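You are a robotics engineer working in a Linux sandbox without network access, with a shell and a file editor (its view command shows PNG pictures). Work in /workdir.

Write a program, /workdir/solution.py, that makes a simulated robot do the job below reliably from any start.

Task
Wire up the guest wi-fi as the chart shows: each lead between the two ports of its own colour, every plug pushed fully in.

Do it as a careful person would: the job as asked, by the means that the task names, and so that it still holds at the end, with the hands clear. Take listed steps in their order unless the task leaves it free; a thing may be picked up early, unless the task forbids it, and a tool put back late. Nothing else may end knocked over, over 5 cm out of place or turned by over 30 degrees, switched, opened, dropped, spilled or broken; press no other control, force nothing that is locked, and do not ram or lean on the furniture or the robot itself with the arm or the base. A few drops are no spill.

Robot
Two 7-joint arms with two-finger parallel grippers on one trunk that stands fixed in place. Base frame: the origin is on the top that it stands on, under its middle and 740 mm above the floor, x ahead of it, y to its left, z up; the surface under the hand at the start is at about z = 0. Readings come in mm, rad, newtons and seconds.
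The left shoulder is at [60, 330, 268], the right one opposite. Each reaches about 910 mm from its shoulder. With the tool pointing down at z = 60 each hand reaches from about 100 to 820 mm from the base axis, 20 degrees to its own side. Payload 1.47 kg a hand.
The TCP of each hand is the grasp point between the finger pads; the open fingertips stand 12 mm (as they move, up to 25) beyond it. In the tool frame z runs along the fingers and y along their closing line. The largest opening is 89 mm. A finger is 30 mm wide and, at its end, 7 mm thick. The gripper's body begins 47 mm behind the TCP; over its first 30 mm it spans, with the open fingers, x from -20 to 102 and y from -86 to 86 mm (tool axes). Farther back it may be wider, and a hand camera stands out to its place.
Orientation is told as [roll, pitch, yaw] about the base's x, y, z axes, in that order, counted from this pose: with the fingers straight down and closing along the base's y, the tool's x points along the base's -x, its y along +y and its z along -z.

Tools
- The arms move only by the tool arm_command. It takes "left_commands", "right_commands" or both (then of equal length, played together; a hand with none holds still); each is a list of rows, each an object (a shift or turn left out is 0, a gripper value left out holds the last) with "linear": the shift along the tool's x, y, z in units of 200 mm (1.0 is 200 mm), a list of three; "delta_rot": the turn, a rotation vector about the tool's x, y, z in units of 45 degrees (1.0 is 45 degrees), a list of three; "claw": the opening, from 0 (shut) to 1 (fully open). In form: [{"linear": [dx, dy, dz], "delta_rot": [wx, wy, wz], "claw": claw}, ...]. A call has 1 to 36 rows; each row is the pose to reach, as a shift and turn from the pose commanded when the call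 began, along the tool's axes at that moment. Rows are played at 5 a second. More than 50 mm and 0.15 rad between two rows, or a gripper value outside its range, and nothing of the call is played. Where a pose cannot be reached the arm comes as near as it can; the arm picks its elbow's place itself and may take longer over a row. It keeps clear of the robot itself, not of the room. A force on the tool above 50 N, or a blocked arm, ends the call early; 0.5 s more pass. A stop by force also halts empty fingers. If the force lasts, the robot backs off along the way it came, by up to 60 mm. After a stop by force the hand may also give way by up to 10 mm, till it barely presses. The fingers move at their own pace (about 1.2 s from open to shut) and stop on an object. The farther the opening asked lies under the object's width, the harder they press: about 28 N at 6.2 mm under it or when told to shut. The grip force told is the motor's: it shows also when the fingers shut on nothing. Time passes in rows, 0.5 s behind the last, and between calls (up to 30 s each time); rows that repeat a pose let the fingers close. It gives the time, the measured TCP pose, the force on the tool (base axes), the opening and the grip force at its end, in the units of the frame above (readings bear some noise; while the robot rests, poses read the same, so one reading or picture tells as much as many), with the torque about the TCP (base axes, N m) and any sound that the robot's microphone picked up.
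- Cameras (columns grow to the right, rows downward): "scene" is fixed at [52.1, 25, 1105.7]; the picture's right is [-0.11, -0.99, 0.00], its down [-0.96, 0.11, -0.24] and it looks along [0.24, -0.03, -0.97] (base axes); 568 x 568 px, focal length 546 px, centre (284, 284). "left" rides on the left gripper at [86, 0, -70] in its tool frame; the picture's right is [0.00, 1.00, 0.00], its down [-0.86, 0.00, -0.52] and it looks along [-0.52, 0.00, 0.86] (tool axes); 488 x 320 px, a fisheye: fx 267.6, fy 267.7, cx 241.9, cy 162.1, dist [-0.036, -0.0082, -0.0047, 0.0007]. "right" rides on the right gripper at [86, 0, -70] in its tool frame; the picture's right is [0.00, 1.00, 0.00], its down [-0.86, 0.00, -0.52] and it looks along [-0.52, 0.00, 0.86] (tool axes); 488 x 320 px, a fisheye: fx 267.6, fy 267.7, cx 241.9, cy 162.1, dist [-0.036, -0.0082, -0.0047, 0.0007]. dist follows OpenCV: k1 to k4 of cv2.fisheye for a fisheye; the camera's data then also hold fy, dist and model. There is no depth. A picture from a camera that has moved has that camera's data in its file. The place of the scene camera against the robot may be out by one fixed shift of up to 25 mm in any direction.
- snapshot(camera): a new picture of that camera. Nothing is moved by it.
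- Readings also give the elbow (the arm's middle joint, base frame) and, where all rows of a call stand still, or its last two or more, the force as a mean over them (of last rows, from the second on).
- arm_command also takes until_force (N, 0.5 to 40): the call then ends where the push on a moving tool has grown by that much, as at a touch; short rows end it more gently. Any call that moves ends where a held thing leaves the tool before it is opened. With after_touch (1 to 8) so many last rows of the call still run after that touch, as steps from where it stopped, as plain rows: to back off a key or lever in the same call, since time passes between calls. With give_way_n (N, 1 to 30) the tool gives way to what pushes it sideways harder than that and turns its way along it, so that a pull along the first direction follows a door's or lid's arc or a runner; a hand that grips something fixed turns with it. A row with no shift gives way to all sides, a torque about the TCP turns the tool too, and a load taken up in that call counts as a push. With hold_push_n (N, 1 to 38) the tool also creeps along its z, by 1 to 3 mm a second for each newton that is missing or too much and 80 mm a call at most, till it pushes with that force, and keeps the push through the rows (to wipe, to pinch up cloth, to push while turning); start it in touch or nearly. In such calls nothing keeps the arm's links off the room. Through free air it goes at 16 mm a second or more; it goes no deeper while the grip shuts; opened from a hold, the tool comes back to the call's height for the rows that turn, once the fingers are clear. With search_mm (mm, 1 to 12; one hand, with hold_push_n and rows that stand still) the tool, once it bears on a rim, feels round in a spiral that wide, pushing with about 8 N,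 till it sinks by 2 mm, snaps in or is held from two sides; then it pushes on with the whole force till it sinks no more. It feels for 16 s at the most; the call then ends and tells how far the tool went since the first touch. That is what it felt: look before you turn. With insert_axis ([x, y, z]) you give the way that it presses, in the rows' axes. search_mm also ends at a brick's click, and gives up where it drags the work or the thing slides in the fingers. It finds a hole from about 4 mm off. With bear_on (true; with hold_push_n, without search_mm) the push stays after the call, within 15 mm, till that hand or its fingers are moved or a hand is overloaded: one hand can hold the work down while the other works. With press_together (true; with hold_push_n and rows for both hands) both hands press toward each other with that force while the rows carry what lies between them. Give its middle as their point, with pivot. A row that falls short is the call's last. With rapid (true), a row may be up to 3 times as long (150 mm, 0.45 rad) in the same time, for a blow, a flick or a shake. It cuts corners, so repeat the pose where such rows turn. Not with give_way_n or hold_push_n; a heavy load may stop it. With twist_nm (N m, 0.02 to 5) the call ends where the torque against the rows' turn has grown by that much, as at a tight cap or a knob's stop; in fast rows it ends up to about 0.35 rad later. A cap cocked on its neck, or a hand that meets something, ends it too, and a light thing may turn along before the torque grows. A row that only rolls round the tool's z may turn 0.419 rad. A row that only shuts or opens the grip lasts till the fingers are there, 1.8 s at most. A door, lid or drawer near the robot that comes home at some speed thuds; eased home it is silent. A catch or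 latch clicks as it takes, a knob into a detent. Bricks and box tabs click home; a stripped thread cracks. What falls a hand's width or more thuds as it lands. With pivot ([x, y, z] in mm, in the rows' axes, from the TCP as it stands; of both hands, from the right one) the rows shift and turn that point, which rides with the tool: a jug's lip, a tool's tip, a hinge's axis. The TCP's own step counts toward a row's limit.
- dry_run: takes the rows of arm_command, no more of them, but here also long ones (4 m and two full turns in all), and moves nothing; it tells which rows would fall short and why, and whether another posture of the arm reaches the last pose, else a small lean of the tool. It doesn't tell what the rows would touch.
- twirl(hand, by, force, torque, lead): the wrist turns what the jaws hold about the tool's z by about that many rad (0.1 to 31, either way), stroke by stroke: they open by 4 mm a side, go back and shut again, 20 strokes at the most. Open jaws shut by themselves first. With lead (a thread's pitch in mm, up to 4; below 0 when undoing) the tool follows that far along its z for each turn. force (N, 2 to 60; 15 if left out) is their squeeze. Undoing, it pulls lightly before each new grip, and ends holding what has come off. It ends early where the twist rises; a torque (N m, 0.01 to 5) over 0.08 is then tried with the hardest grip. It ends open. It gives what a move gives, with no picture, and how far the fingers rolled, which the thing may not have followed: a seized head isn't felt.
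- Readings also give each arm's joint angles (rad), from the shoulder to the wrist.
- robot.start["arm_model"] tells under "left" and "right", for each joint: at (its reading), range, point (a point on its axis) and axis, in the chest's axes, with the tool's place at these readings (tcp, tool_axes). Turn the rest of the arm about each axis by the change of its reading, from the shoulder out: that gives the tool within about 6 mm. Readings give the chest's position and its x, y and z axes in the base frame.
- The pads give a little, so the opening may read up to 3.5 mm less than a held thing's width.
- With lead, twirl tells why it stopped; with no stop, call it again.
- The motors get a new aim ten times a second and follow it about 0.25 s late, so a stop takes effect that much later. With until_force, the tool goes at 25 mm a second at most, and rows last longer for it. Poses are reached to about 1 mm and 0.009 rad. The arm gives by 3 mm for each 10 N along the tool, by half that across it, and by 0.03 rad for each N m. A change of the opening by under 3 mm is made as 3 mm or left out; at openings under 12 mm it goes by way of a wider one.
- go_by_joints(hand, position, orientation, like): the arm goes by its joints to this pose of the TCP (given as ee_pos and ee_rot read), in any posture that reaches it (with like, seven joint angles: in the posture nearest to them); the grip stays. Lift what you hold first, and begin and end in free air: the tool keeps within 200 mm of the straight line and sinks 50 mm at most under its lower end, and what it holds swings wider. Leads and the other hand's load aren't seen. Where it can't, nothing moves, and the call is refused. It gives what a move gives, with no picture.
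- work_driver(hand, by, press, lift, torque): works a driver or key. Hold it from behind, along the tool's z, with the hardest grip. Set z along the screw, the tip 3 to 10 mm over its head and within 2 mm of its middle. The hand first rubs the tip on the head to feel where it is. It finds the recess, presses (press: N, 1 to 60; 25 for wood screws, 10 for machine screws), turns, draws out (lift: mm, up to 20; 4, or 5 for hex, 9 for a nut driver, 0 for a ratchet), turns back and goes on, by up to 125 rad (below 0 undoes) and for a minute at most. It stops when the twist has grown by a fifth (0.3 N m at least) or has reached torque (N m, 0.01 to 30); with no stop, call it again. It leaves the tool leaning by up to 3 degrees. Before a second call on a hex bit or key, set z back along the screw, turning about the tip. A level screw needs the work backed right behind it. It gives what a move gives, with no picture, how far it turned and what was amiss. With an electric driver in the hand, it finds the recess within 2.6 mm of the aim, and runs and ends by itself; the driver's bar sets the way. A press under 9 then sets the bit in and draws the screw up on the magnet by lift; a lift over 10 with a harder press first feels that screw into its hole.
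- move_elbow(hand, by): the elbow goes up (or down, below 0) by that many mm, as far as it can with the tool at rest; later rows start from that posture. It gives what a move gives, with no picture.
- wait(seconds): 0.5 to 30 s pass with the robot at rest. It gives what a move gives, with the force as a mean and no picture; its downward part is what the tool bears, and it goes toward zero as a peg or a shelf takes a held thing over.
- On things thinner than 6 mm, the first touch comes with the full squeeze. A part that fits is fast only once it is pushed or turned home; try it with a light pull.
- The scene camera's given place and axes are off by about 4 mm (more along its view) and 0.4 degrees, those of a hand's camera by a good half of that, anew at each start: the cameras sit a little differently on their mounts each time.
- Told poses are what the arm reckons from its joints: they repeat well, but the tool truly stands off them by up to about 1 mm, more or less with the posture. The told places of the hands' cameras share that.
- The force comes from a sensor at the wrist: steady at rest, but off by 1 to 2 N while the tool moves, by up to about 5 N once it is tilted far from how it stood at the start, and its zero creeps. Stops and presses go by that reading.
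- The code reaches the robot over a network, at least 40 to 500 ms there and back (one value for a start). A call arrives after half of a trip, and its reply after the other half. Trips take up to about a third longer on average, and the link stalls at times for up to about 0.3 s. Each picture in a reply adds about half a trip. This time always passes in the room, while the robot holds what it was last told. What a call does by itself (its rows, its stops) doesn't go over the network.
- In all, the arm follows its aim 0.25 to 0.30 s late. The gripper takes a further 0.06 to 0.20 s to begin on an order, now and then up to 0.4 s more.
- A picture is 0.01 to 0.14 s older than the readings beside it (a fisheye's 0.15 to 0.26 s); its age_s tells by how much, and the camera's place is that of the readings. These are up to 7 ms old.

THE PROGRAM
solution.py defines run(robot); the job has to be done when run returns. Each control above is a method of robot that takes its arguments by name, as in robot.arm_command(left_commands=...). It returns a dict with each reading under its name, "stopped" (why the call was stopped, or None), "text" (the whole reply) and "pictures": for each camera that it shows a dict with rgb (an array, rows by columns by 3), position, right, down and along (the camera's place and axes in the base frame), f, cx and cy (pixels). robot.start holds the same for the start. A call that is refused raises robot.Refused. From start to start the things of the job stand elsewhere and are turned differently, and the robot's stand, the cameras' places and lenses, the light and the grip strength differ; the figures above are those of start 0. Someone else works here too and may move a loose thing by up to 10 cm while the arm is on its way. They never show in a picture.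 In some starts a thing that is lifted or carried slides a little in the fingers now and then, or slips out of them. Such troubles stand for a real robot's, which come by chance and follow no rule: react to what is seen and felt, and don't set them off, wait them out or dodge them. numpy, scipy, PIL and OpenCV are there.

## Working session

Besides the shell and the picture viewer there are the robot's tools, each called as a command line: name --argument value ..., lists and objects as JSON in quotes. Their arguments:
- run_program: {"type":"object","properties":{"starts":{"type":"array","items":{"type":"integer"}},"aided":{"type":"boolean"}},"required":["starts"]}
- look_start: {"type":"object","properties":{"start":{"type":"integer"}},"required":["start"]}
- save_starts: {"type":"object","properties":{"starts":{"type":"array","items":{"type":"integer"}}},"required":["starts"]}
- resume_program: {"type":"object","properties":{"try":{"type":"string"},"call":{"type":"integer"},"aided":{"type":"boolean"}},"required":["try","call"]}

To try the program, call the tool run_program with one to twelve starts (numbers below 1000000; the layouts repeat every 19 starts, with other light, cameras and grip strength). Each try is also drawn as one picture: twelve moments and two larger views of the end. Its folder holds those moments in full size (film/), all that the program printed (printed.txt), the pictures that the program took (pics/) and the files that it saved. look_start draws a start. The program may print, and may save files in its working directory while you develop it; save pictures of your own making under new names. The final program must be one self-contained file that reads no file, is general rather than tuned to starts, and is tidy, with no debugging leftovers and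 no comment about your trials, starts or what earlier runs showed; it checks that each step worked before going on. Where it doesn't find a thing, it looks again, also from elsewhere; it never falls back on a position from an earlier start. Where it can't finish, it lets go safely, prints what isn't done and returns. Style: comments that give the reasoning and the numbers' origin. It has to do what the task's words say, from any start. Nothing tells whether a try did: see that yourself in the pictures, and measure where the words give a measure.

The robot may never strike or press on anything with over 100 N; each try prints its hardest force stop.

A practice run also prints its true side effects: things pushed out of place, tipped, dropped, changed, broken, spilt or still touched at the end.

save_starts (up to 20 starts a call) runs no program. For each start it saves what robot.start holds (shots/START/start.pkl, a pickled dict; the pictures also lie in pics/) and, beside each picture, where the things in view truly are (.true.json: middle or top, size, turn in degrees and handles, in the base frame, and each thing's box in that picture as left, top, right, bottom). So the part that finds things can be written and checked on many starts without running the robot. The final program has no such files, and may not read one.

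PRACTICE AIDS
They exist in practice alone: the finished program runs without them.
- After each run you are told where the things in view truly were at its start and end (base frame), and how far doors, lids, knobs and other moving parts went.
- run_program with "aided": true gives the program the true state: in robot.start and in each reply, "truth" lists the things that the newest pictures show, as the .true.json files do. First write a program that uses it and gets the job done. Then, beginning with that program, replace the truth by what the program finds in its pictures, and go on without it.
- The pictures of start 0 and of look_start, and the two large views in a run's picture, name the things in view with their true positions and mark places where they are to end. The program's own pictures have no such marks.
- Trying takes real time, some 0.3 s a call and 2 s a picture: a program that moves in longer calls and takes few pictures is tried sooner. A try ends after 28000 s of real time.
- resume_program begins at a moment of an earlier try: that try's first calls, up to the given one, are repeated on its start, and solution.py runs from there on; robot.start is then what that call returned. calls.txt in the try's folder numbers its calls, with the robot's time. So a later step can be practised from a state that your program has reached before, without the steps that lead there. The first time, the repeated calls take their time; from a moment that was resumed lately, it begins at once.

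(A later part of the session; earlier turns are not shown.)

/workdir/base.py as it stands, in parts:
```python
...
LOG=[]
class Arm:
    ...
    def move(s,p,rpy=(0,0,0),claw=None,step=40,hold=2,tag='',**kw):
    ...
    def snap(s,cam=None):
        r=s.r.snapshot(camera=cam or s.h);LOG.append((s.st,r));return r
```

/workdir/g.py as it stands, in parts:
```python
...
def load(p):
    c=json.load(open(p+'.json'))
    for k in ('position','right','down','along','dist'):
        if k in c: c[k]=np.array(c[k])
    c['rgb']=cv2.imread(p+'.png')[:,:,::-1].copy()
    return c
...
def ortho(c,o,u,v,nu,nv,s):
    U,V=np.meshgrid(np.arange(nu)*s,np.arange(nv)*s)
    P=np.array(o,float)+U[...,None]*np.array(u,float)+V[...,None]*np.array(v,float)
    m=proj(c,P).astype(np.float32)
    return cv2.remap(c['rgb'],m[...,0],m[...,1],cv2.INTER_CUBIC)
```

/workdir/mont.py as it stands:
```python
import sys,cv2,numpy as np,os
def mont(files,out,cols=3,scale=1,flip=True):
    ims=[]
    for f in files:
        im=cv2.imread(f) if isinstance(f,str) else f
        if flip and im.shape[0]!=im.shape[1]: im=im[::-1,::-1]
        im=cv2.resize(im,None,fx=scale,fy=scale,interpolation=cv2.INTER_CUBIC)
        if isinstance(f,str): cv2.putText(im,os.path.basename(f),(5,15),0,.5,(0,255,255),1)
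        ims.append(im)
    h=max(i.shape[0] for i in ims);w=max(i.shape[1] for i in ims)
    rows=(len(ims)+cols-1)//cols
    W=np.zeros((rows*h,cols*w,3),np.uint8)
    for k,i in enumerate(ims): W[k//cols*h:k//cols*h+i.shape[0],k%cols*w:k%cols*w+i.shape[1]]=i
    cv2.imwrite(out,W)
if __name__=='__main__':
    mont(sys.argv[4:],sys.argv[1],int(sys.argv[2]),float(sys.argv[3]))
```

View /workdir/view/a.png

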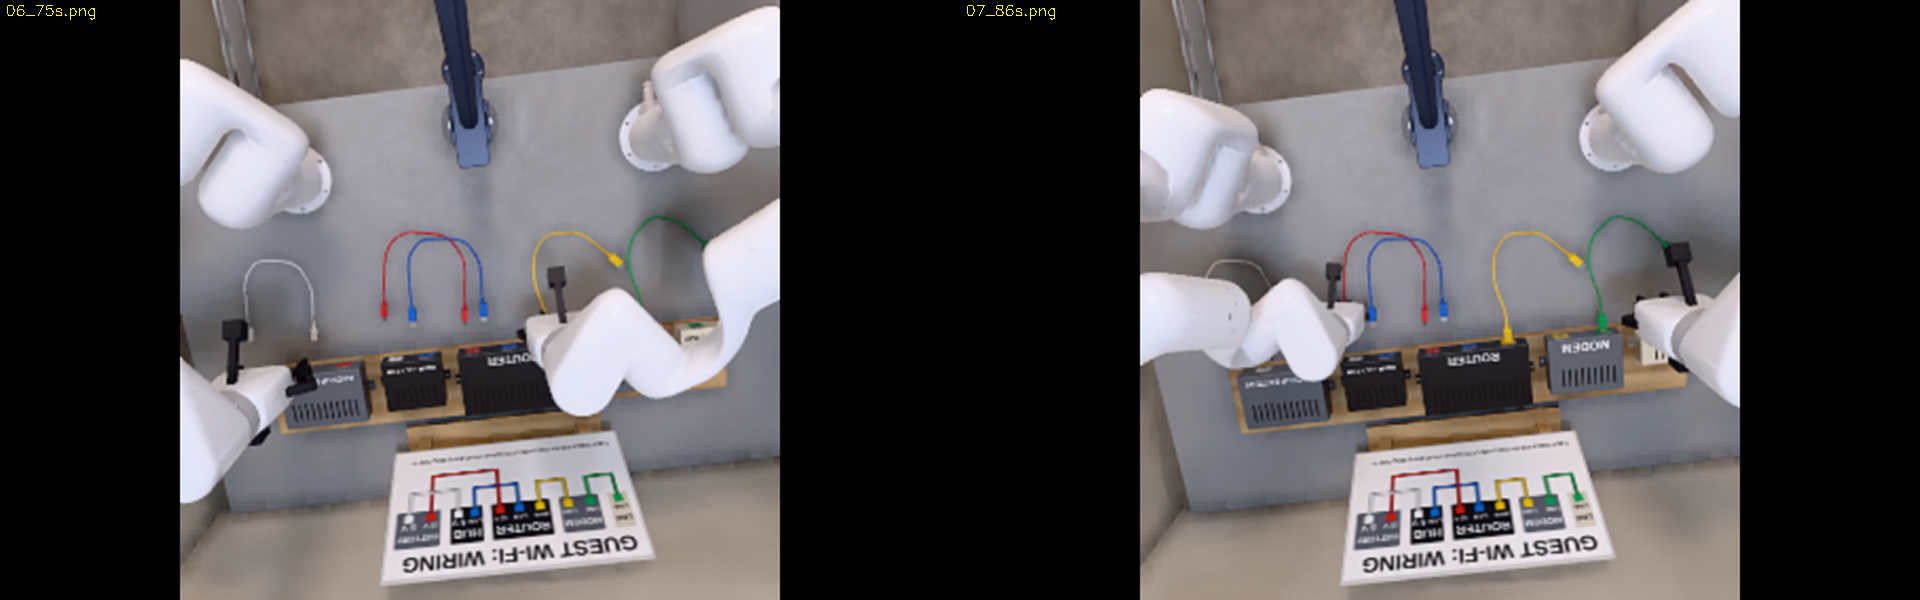

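```bash
cd /workdir; python3 - <<'EOF'
from g import *
from mont import mont
L=[]
for s in [0,1,2,3,5,8,11,13]:
  for cam in ['scene','left','right']:
    c=load(f'shots/{s}/pics/000_{cam}')
    im=ortho(c,(900,900,0),(0,-1,0),(-1,0,0),600,330,3)[:,:,::-1].copy()
    for y in range(-800,801,100):
        u=int((900-y)/3);cv2.line(im,(u,0),(u,330),(0,255,255) if abs(y)==600 else (255,255,0),1) if abs(y) in (600,700) else cv2.line(im,(u,0),(u,8),(255,255,0),1)
    for x in range(0,900,100):
        v=int((900-x)/3);cv2.line(im,(0,v),(10 if x!=400 else 50,v),(255,255,0),1)
    cv2.putText(im,f'{s} {cam}',(20,30),0,.6,(0,0,255),2)
    L.append(im)
mont(L[:12],'view/a.png',3,1,flip=False);mont(L[12:],'view/b.png',3,1,flip=False)
EOF
```

```text
(no output)
```

View /workdir/view/a.png

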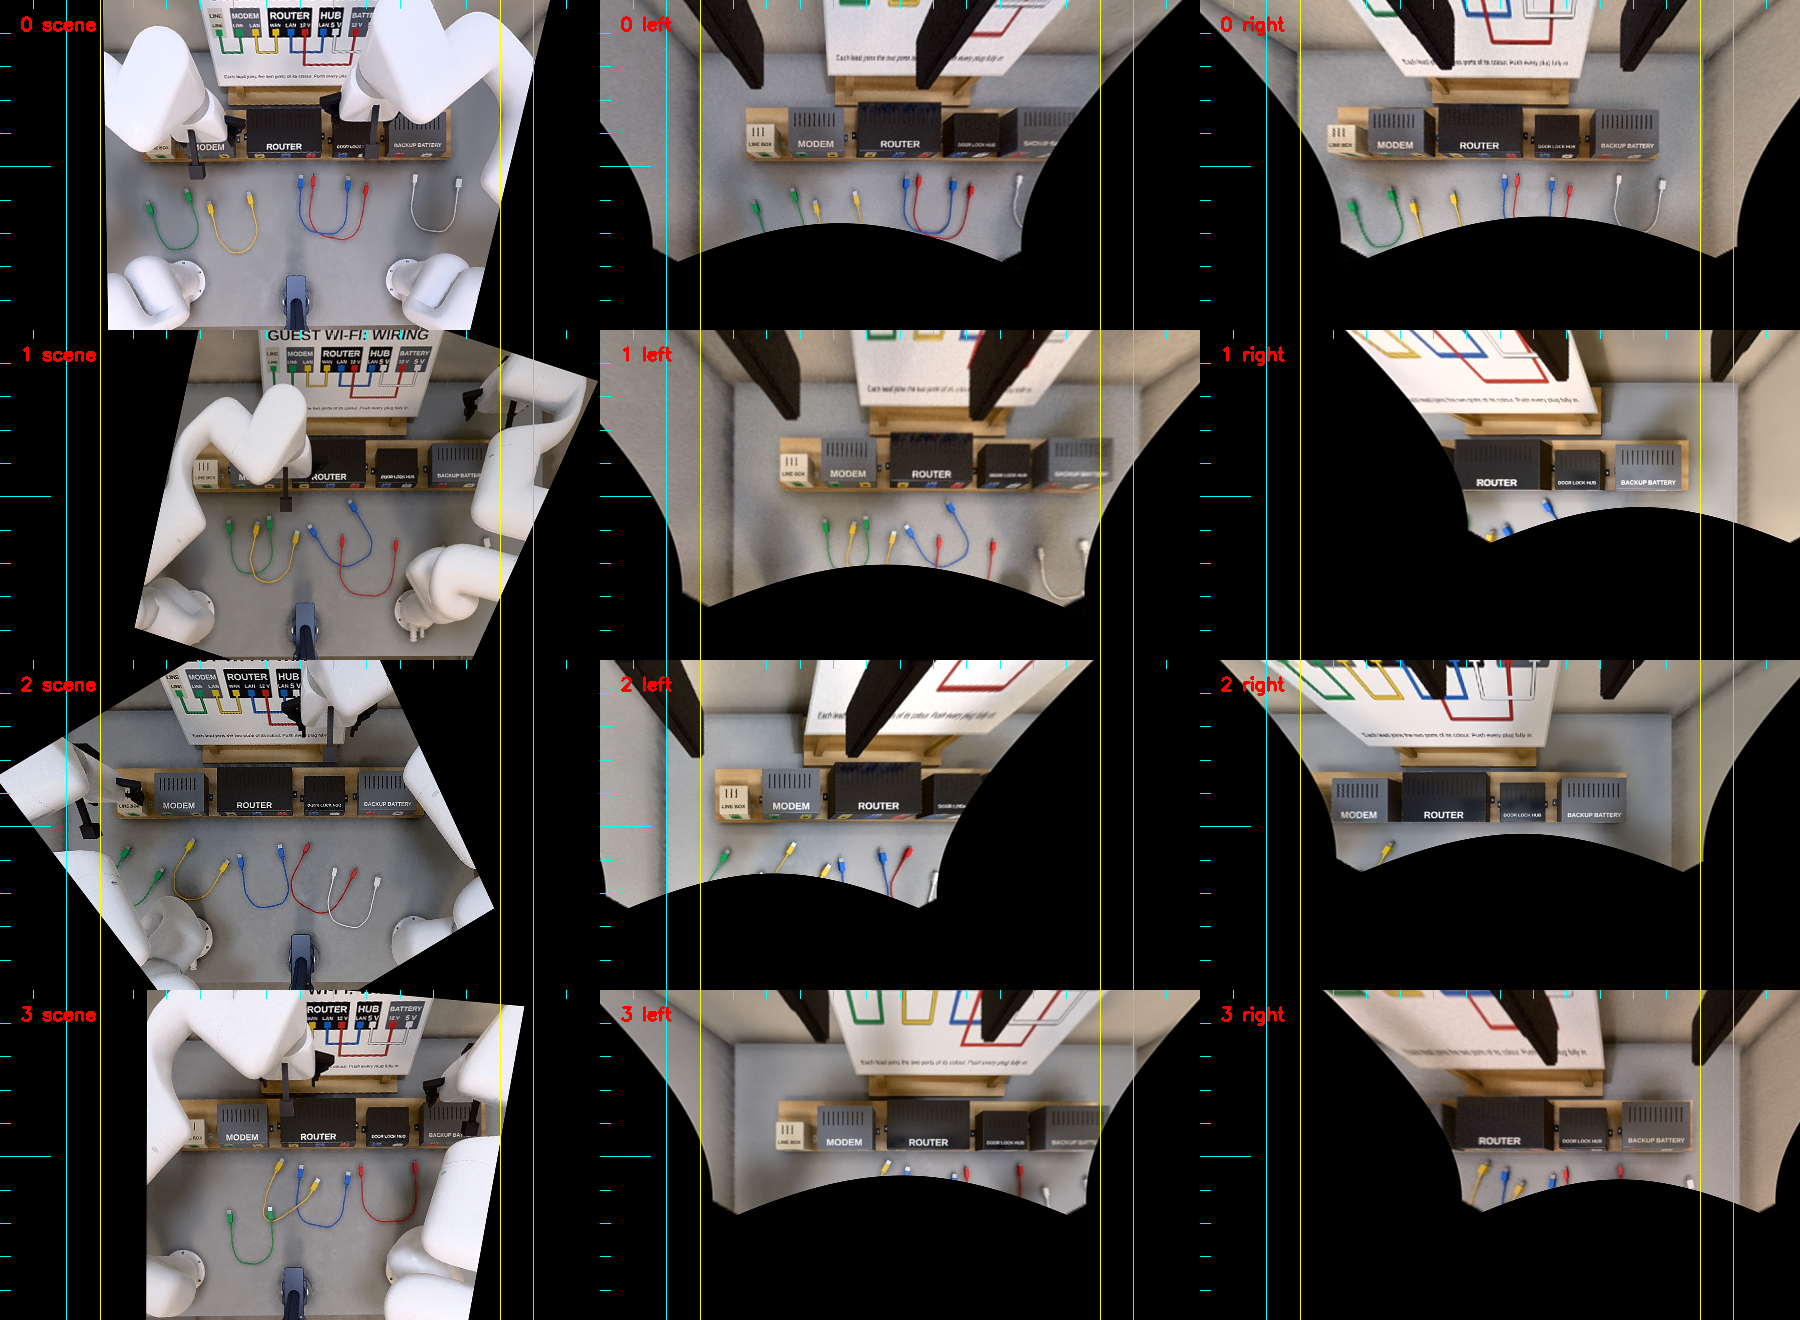

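```bash
cd /workdir; cat > kin.py <<'EOF'
import numpy as np
from scipy.spatial.transform import Rotation as Rot
class Kin:
    def __init__(s,start,h):
        m=start['arm_model'][h];s.C=np.array(start['chest axes']).T;s.c=np.array(start['chest position'])
        s.at=np.array(m['at']);s.rng=np.array(m['range']);s.P=np.array(m['point'])@s.C.T+s.c
        s.A=np.array(m['axis'])@s.C.T;s.A/=np.linalg.norm(s.A,axis=1)[:,None]
        s.tcp=s.C@m['tcp']+s.c;s.R=s.C@np.array(m['tool_axes']).T
    def fk(s,q):
        R=np.eye(3);t=np.zeros(3);P=[];A=[]
        for i in range(7):
            p=R@s.P[i]+t;a=R@s.A[i];P.append(p);A.append(a)
            Q=Rot.from_rotvec(a*(q[i]-s.at[i])).as_matrix();R=Q@R;t=Q@(t-p)+p
        return R@s.tcp+t,R@s.R,np.array(P),np.array(A)
    def jac(s,q):
        p,R,P,A=s.fk(q);return np.vstack([np.cross(A,p-P).T,A.T])
EOF
python3 - <<'EOF'
import pickle,numpy as np
from kin import *
np.set_printoptions(suppress=True,precision=2,linewidth=200)
for s in range(19):
    d=pickle.load(open(f'shots/{s}/start.pkl','rb'))
    print(s,d['left_joint angles'],d['left_elbow'],'|',d['right_joint angles'],d['right_elbow'])
d=pickle.load(open(f'shots/0/start.pkl','rb'))
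for h in ('left','right'):
    K=Kin(d,h);p,R,P,A=K.fk(np.zeros(7));print(h,p,R,P,A,sep='\n')
K=Kin(d,'left')
p,R,P,A=K.fk([0.935, -1.002, -0.515, 2.51, -0.429, 1.56, -2.503]);print(p,P,A,sep='\n')
q=[1.216, -0.241, -1.117, 2.677, -0.374, 0.63, -2.723]
J=K.jac(q);print((J@J.T)[:3,:3]/1e4)
EOF
```

```text
0 [1.091, -0.588, -0.431, 2.154, -0.236, 1.534, -2.407] [23.3, 448.9, 538.1] | [1.019, -0.363, -0.34, 1.925, -0.119, 1.56, -2.44] [44.9, -387.9, 560.0]
1 [0.7, -0.295, 0.11, 1.868, 0.033, 1.566, -2.335] [29.2, 348.1, 564.1] | [-1.054, -0.216, 0.754, 1.934, 0.152, 1.368, 2.8] [79.0, -290.0, 561.9]
2 [-0.866, -0.66, 0.515, 2.297, 0.309, 1.445, 2.656] [-13.0, 204.0, 527.8] | [0.134, 0.129, 0.45, 1.541, -0.058, 1.484, -2.555] [141.1, -296.0, 552.0]
3 [0.45, 0.183, 0.283, 1.447, -0.051, 1.52, -2.41] [146.0, 272.0, 547.1] | [-1.011, -0.463, 0.775, 2.164, 0.325, 1.332, 2.773] [40.0, -227.7, 546.9]
4 [1.456, -0.356, -0.878, 2.066, -0.283, 1.319, -2.459] [91.9, 405.0, 554.0] | [1.096, -0.565, -0.429, 2.119, -0.225, 1.546, -2.409] [26.0, -444.0, 541.0]
5 [1.047, -0.379, -0.365, 1.944, -0.133, 1.553, -2.435] [44.9, 394.1, 557.9] | [1.381, -0.6, -0.813, 2.157, -0.428, 1.436, -2.416] [72.1, -471.0, 530.0]
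6 [1.075, -0.559, -0.424, 2.175, -0.22, 1.487, -2.412] [25.0, 441.1, 542.0] | [1.058, -0.452, -0.396, 2.133, -0.171, 1.431, -2.421] [36.1, -413.9, 553.1]
7 [0.859, -0.297, -0.199, 2.042, -0.061, 1.395, -2.459] [43.8, 364.9, 562.9] | [1.086, -0.653, -0.433, 2.182, -0.257, 1.566, -2.405] [14.0, -464.1, 530.0]
8 [-0.649, -0.728, 0.353, 2.299, 0.232, 1.539, 2.754] [-55.2, 220.1, 518.9] | [0.593, 0.201, 0.148, 1.524, -0.03, 1.419, -2.4] [145.9, -262.9, 544.9]
9 [0.915, -0.553, -0.314, 2.147, -0.161, 1.529, -2.487] [4.7, 428.0, 542.9] | [1.449, -0.394, -0.866, 2.063, -0.304, 1.353, -2.452] [90.0, -415.1, 552.0]
10 [1.482, -0.572, -0.874, 2.115, -0.435, 1.431, -2.384] [89.1, 462.9, 533.0] | [1.012, -0.384, -0.344, 2.026, -0.126, 1.48, -2.436] [41.0, -392.9, 557.9]
11 [-0.766, -0.616, 0.407, 2.286, 0.232, 1.435, 2.681] [-19.1, 225.0, 534.9] | [0.637, -0.155, 0.068, 1.977, 0.01, 1.318, -2.44] [63.2, -323.0, 565.8]
12 [1.112, -0.552, -0.431, 2.058, -0.222, 1.593, -2.405] [30.3, 440.9, 543.0] | [1.014, -0.415, -0.347, 1.998, -0.14, 1.536, -2.442] [37.1, -400.9, 556.0]
13 [0.487, 0.11, 0.187, 1.747, -0.023, 1.286, -2.464] [129.0, 281.9, 554.0] | [-1.045, -0.195, 0.737, 1.939, 0.134, 1.351, 2.793] [81.2, -296.0, 563.1]
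14 [1.477, -0.606, -0.855, 2.098, -0.447, 1.48, -2.379] [86.1, 472.1, 528.9] | [0.986, -0.365, -0.33, 2.168, -0.119, 1.325, -2.436] [42.0, -388.0, 558.8]
15 [1.363, -0.552, -0.81, 2.162, -0.396, 1.395, -2.435] [71.9, 458.0, 536.9] | [0.946, -0.353, -0.29, 2.119, -0.101, 1.363, -2.449] [41.0, -382.0, 560.0]
16 [1.094, -0.644, -0.445, 2.211, -0.26, 1.525, -2.4] [17.1, 463.1, 531.0] | [0.986, -0.384, -0.332, 2.136, -0.126, 1.374, -2.44] [39.0, -392.8, 557.9]
17 [0.541, 0.164, 0.175, 1.548, -0.03, 1.429, -2.424] [140.0, 271.0, 549.0] | [-0.942, -0.773, 0.532, 2.267, 0.363, 1.574, 2.599] [-19.9, -175.0, 509.0]
18 [1.054, -0.459, -0.38, 1.972, -0.164, 1.599, -2.436] [35.0, 414.1, 551.9] | [1.072, -0.586, -0.429, 2.217, -0.232, 1.471, -2.412] [20.9, -448.1, 538.9]
left
[ -40.9   329.88 1150.19]
[[-1.  0.  0.]
 [-0. -1. -0.]
 [ 0. -0.  1.]]
[[  59.9   329.9   267.8 ]
 [  59.9   329.9   267.8 ]
 [  59.9   329.93  560.81]
 [ 112.44  329.92  560.83]
 [  34.97  329.89  903.39]
 [  34.97  329.89  903.39]
 [ -40.94  329.88 1000.39]]
[[ 0.  0. -1.]
 [-0.  1.  0.]
 [-0. -0. -1.]
 [-0.  1. -0.]
 [-0.  0. -1.]
 [-0.  1.  0.]
 [-0.  0. -1.]]
right
[ -40.94 -330.04 1150.1 ]
[[-1. -0. -0.]
 [ 0. -1.  0.]
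 [-0.  0.  1.]]
[[  59.9  -330.1   267.8 ]
 [  59.9  -330.1   267.8 ]
 [  59.88 -330.13  560.83]
 [ 112.46 -330.08  560.86]
 [  35.04 -330.05  903.31]
 [  35.04 -330.05  903.31]
 [ -40.99 -330.06 1000.3 ]]
[[ 0.  0.  1.]
 [ 0.  1.  0.]
 [ 0.  0.  1.]
 [ 0.  1. -0.]
 [-0. -0.  1.]
 [ 0.  1.  0.]
 [-0.  0.  1.]]
[305.66 298.83 287.94]
[[ 59.9  329.9  267.8 ]
 [ 59.9  329.9  267.8 ]
 [-86.68 528.56 425.62]
 [-51.25 524.11 464.16]
 [242.82 345.26 534.04]
 [242.82 345.26 534.04]
 [304.46 299.5  437.73]]
[[ 0.    0.   -1.  ]
 [ 0.8   0.59  0.  ]
 [ 0.5  -0.68 -0.54]
 [ 0.54  0.73 -0.42]
 [-0.8   0.6   0.  ]
 [ 0.6   0.8   0.  ]
 [-0.01  0.    1.  ]]
[[30.81 -0.91 18.11]
 [-0.91 25.79 -5.52]
 [18.11 -5.52 13.21]]
```

```bash
cd /workdir; python3 - <<'EOF'
import glob,cv2,numpy as np
from mont import mont
F=sorted(f for f in glob.glob('runs/004_start0/pics/*.png') if '000_' not in f)
L=[]
for i,f in enumerate(F):
    if i%6==5: continue
    im=cv2.imread(f)[::-1,::-1]
    L.append(((im[20:200,155:335]/255.)**.75*255).astype(np.uint8))
mont(L,'view/a.png',5,2,flip=False)
EOF
```

```text
(no output)
```

View /workdir/view/a.png

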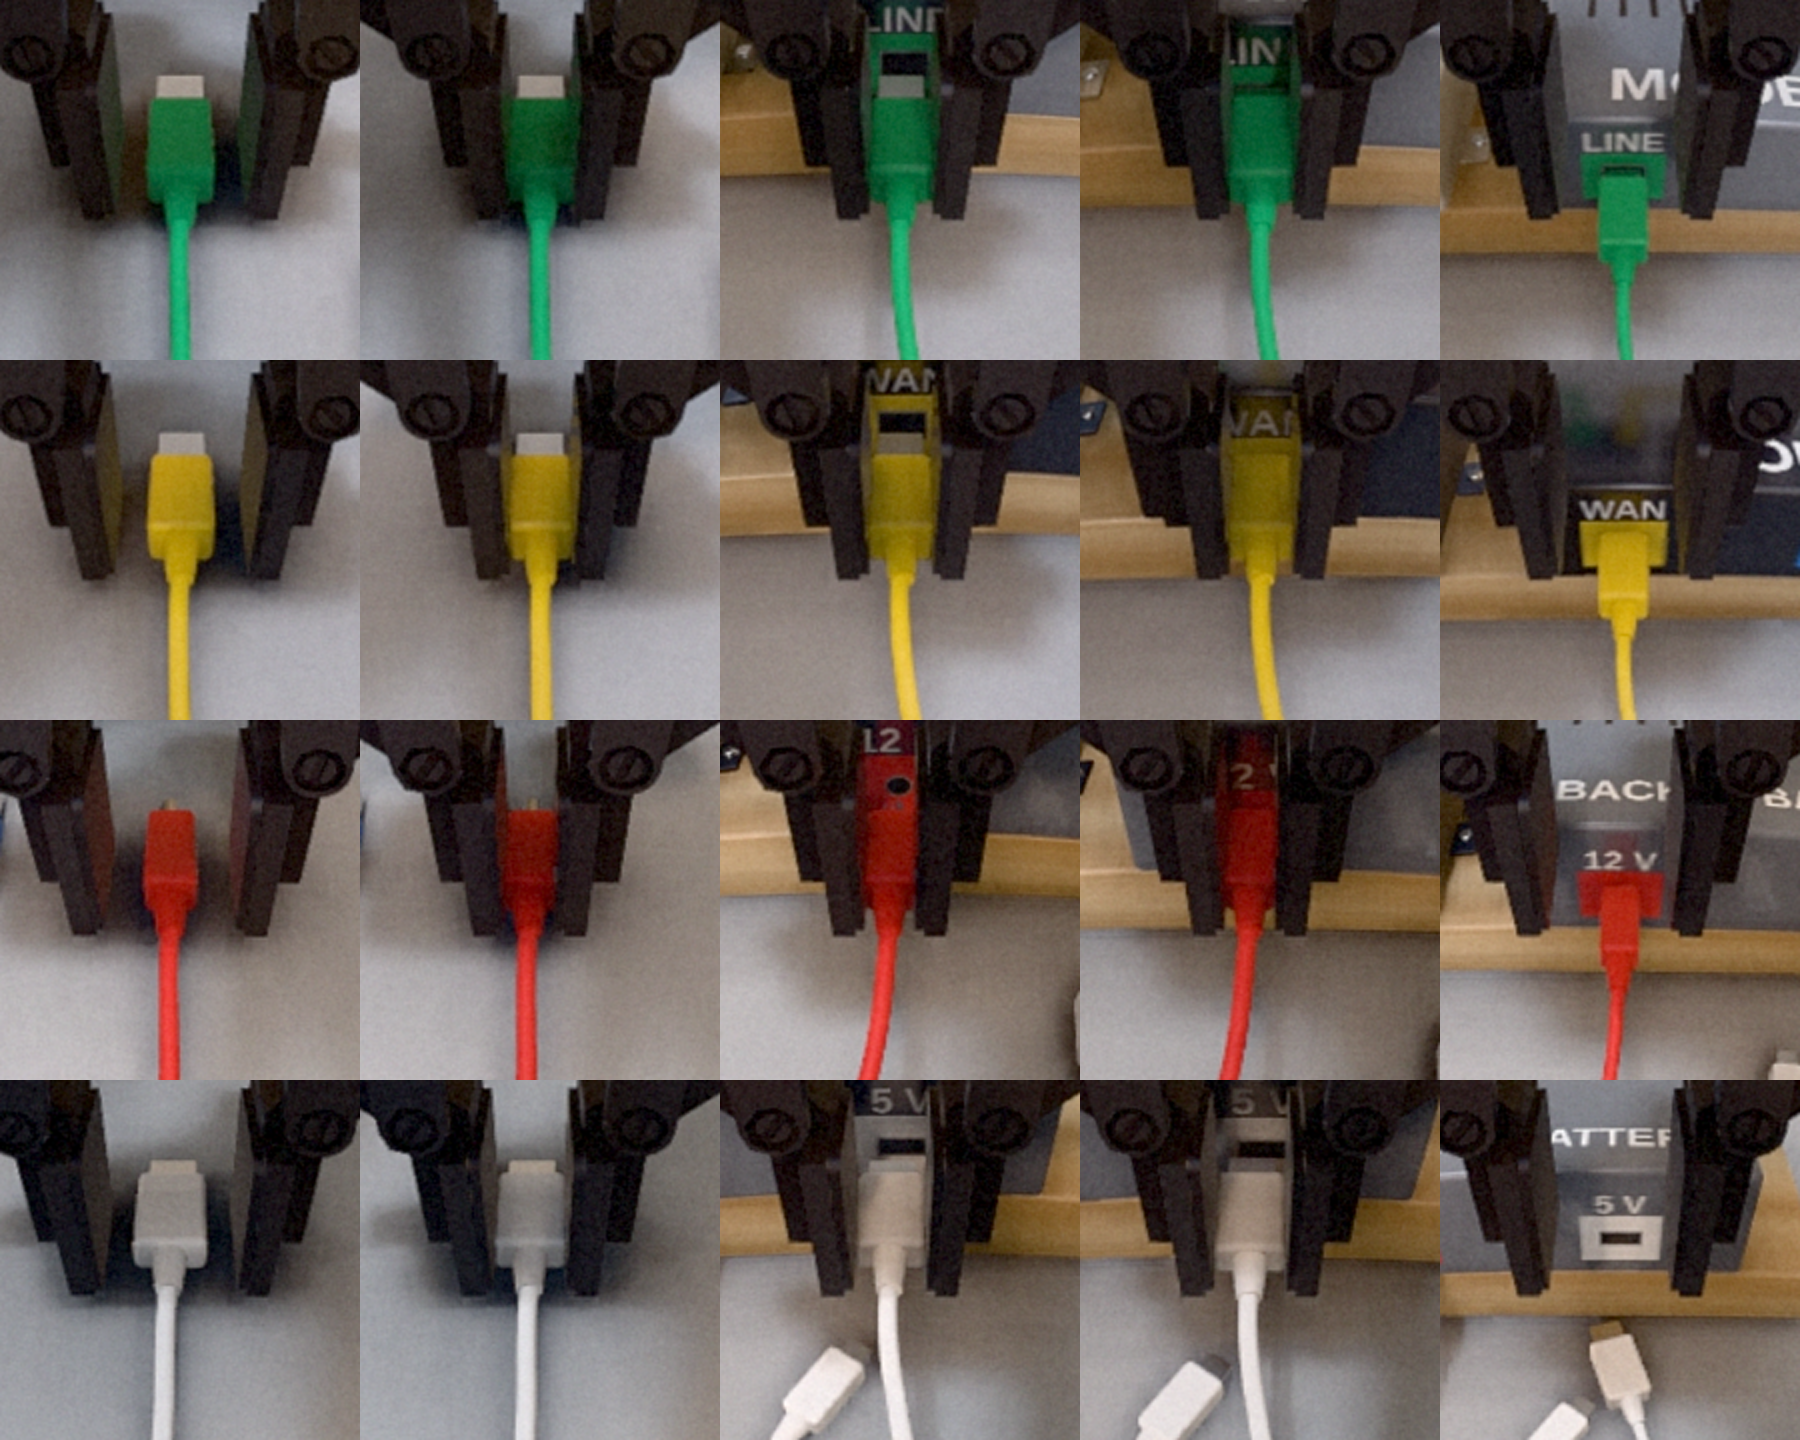

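```bash
cd /workdir; cat base.py > solution.py; cat >> solution.py <<'EOF'
def run(robot):
    A={h:Arm(robot,h) for h in ('left','right')}
    def F(a): return np.array(a.st[a.h+'_mean force'])
    def pos(a): return np.array(a.st[a.h+'_ee_pos'])
    def servo(a,fx,f0,n=1,tag='servo'):
        for i in range(n):
            e=F(a)-f0+np.array([fx,0,0])
            d=np.array([[.5,0,.25],[0,.25,0],[.25,0,.37]])@e*.8
            d=d*min(1,4/np.linalg.norm(d))
            a.move(a.p+d,hold=3,tag=tag+'%d'%fx); print('     at',pos(a))
    for h,c,yaw,port,hz,tip,front in [('right',(350,-486),-6,(416,-375,50),5,11,7),('right',(364,-354),-36,(416,-195,50),4.5,7,8),('left',(318,316),17,(416,280.4,50),6.5,12,7)]:
        a=A[h]
        if c[0]==364:
            T=[t for t in a.snap('scene')['truth']+a.snap()['truth'] if t['name']=='white plug' and t['size'][0]==13][0];c=T['centre'][:2];yaw=T['yaw']+90
        yaw=np.radians(yaw);f=np.array([np.cos(yaw),np.sin(yaw)])
        back=19
        g=np.array(c)+f*(front-back)
        a.move((*g,120),(0,0,yaw),claw=.33)
        a.move((*g,26.8),(0,0,yaw),step=15)
        a.move((*g,26.8),(0,0,yaw),claw=0,tag='grip')
        z=port[2]+pos(a)[2]-hz
        a.move((*g,z),(0,0,yaw),step=20)
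        x0=port[0]-back-tip
        a.move((x0-10,port[1],z),step=20)
        a.move((x0-2,port[1],z),step=20);f0=F(a)
        for fx in (6,6,8,8,10,10,12,12,15,15,18,18,22,22):
            servo(a,fx,f0)
            if 'snap' in a.st['text']: break
        servo(a,20,f0,2);servo(a,0,f0,5)
        home=pos(a);print('HOME',home)
        for fx in (-4,-8,-8,-12,-12,-16,-16,-20,-20,-25,-25,-30,-30,-30):
            servo(a,fx,f0)
            if pos(a)[0]<home[0]-tip-1: break
        a.move((x0-4,home[1],home[2]))
        for dy,dz in [(0,0),(1,0),(1.5,0),(2,0),(2.5,0),(-1.5,0),(-2,0),(0,1),(0,1.5),(0,2),(0,2.5),(0,-1),(0,-1.5),(0,-2),(0,-2.5)]:
            a.move((x0-3,home[1]+dy,home[2]+dz),tag='#');p1=pos(a)
            a.move((x0+4,home[1]+dy,home[2]+dz+2),step=3,tag='#')
            print('OFFSET',dy,dz,'start',(p1-home).round(1),'end',(pos(a)-home).round(1),F(a))
            a.move((x0-9,home[1],home[2]),tag='#')
        a.move((x0-1,home[1]+2,home[2]+2.5))
        a.move(a.p,hold=0,hold_push_n=20,search_mm=6,insert_axis=[-1,0,0],tag='search');print('     at',pos(a))
        a.move(a.p,hold=3);servo(a,0,f0,3)
        a.move(a.p,claw=.3,tag='open')
        a.move(a.p+(-10,0,60))
        print([t for t in a.snap()['truth'] if 'plug' in t['name'] and t['centre'][2]>20])
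    pickle.dump(LOG,open('log.pkl','wb'))
EOF
```

```text
(no output)
```

run_program --starts '[0]' --aided true

```text
start 0: the program ran to its end; ended at 389 s after 260 calls; force stops 0; side effects: none; picture: runs/005_start0/film.png
truly, at the start (base frame, mm): green lead middle [206.0, 345.0, 3.0]; green plug middle [282.0, 431.0, 7.0], turned -73.0 degrees; green plug middle [318.0, 316.0, 7.0], turned -73.0 degrees; yellow lead middle [198.0, 171.0, 3.0]; yellow plug middle [281.0, 251.0, 7.0], turned -77.0 degrees; yellow plug middle [307.0, 133.0, 7.0], turned -77.0 degrees; blue lead middle [249.0, -83.0, 4.0]; blue plug middle [355.0, -17.0, 7.0], turned -92.0 degrees; blue plug middle [349.0, -157.0, 7.0], turned -92.0 degrees; red lead middle [238.0, -118.0, 3.0]; red plug middle [361.0, -55.0, 6.0], turned -97.0 degrees; red plug middle [333.0, -211.0, 6.0], turned -98.0 degrees; white lead middle [257.0, -410.0, 3.0]; white plug middle [364.0, -357.0, 5.0], turned -96.0 degrees; white plug middle [350.0, -486.0, 5.0], turned -96.0 degrees
truly, at the end (base frame, mm): green lead middle [266.0, 312.0, 17.0]; green plug middle [286.0, 431.0, 7.0], turned -46.0 degrees; green plug middle [403.0, 280.0, 50.0], turned -90.0 degrees; yellow lead middle [198.0, 171.0, 3.0]; yellow plug middle [281.0, 251.0, 7.0], turned -77.0 degrees; yellow plug middle [307.0, 133.0, 7.0], turned -77.0 degrees; blue lead middle [249.0, -83.0, 4.0]; blue plug middle [355.0, -17.0, 7.0], turned -92.0 degrees; blue plug middle [349.0, -157.0, 7.0], turned -92.0 degrees; red lead middle [238.0, -118.0, 3.0]; red plug middle [361.0, -55.0, 6.0], turned -97.0 degrees; red plug middle [333.0, -211.0, 6.0], turned -98.0 degrees; white lead middle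 [311.0, -283.0, 28.0]; white plug middle [406.0, -195.0, 50.0], turned -90.0 degrees; white plug middle [402.0, -375.0, 49.0], turned -91.0 degrees
2 -0.7] [-5.05 -1.99  1.04]
# l [376.  280.4  70.5] [0 0 0] -> [0.4 0.1 0.5] [0.002, -0.003, 0.002] F [-0.42, -0.19, -0.03] T [0.02, -0.02, 0.0] w 14.9 28.1 369.9 []
# l [382.  280.4  68. ] [0 0 0] -> [-0.2  1.1 -0.1] [0.002, -0.003, 0.002] F [-0.28, -0.34, -0.03] T [0.03, -0.04, 0.0] w 14.9 28.1 371.2 []
# l [389.  280.4  70. ] [0 0 0] -> [-2.1 -0.3 -0.1] [0.002, 0.002, -0.002] F [-5.71, -2.14, 2.56] T [0.01, -0.02, -0.06] w 14.9 28.2 372.9 []
OFFSET 0 -2.5 start [-10.7   1.1  -2.6] end [-5.6 -0.3 -0.6] [-5.71 -2.14  2.56]
# l [376.  280.4  70.5] [0 0 0] -> [0.5 0.1 0.1] [0.002, -0.004, 0.002] F [-0.42, -0.05, 0.02] T [0.05, -0.01, 0.0] w 14.9 28.2 374.2 []
 l [384.  282.4  73. ] [0 0 0] -> [ 0.2 -0.1 -0.3] [0.002, -0.004, 0.002] F [-0.34, -0.21, -0.18] T [0.02, -0.05, 0.0] w 14.9 28.1 375.5 []
search l [384.  282.4  73. ] [0 0 0] -> [ 9.8 -2.3 -1. ] [0.005, 0.061, -0.005] F [-8.95, -0.23, 1.38] T [0.01, -0.03, -0.01] w 14.9 27.4 380.0 ['the left tool went since the first touch: [9.2, -2.6, 0.3]', 'stopped in row 1 (left hand): it sank and bears again, or is held from two sides; the commanded pose is now the measured one']
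     at [393.8 280.1  72. ]
 l [393.8 280.1  72. ] [0 0 0] -> [-1.6 -0.2 -1.2] [0.0, 0.005, 0.003] F [-3.1, -0.37, -1.61] T [0.04, 0.06, 0.0] w 14.9 28.1 381.5 []
servo0 l [392.4 280.1  71. ] [0 0 0] -> [-0.3 -0.2 -0.3] [0.0, 0.002, 0.003] F [0.74, -0.61, -3.91] T [0.02, 0.05, -0.01] w 14.9 28.4 383.1 []
     at [392.1 279.9  70.7]
servo0 l [392.1 280.   70.1] [0 0 0] -> [-0.1 -0.1  0.5] [0.0, 0.0, 0.003] F [-0.73, -0.27, -0.24] T [0.04, -0.02, 0.0] w 14.9 27.8 384.5 []
     at [392.  279.9  70.6]
servo0 l [391.9 280.   69.9] [0 0 0] -> [ 0.1 -0.1  0.7] [0.0, 0.0, 0.003] F [-0.56, -0.34, -0.02] T [0.03, -0.04, 0.0] w 14.9 28.1 386.0 []
     at [392.  279.9  70.6]
open l [391.9 280.   69.9] [0 0 0] -> [ 0.1 -0.1  0.7] [0.0, 0.0, 0.003] F [-0.42, -0.26, 0.19] T [0.05, -0.05, 0.0] w 26.7 0.2 387.7 []
 l [381.9 280.  129.9] [0 0 0] -> [-0.5  0.1  0.5] [0.0, 0.0, 0.003] F [-0.68, -0.06, 0.47] T [0.05, -0.02, 0.0] w 26.7 0.0 389.2 []
[{'name': 'green plug', 'centre': [403.0, 280.0, 50.0], 'size': [15.0, 13.0, 39.0], 'yaw': -90.0, 'tilt': 91, 'foot_top_z': [43.0, 57.0]}, {'name': 'white plug', 'centre': [406.0, -195.0, 50.0], 'size': [13.0, 9.0, 30.0], 'yaw': -90.0, 'tilt': 91, 'foot_top_z': [45.0, 55.0]}, {'name': 'white plug', 'centre': [402.0, -375.0, 49.0], 'size': [17.0, 10.0, 35.0], 'yaw': -91.0, 'tilt': 94, 'foot_top_z': [43.0, 55.0]}]
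```

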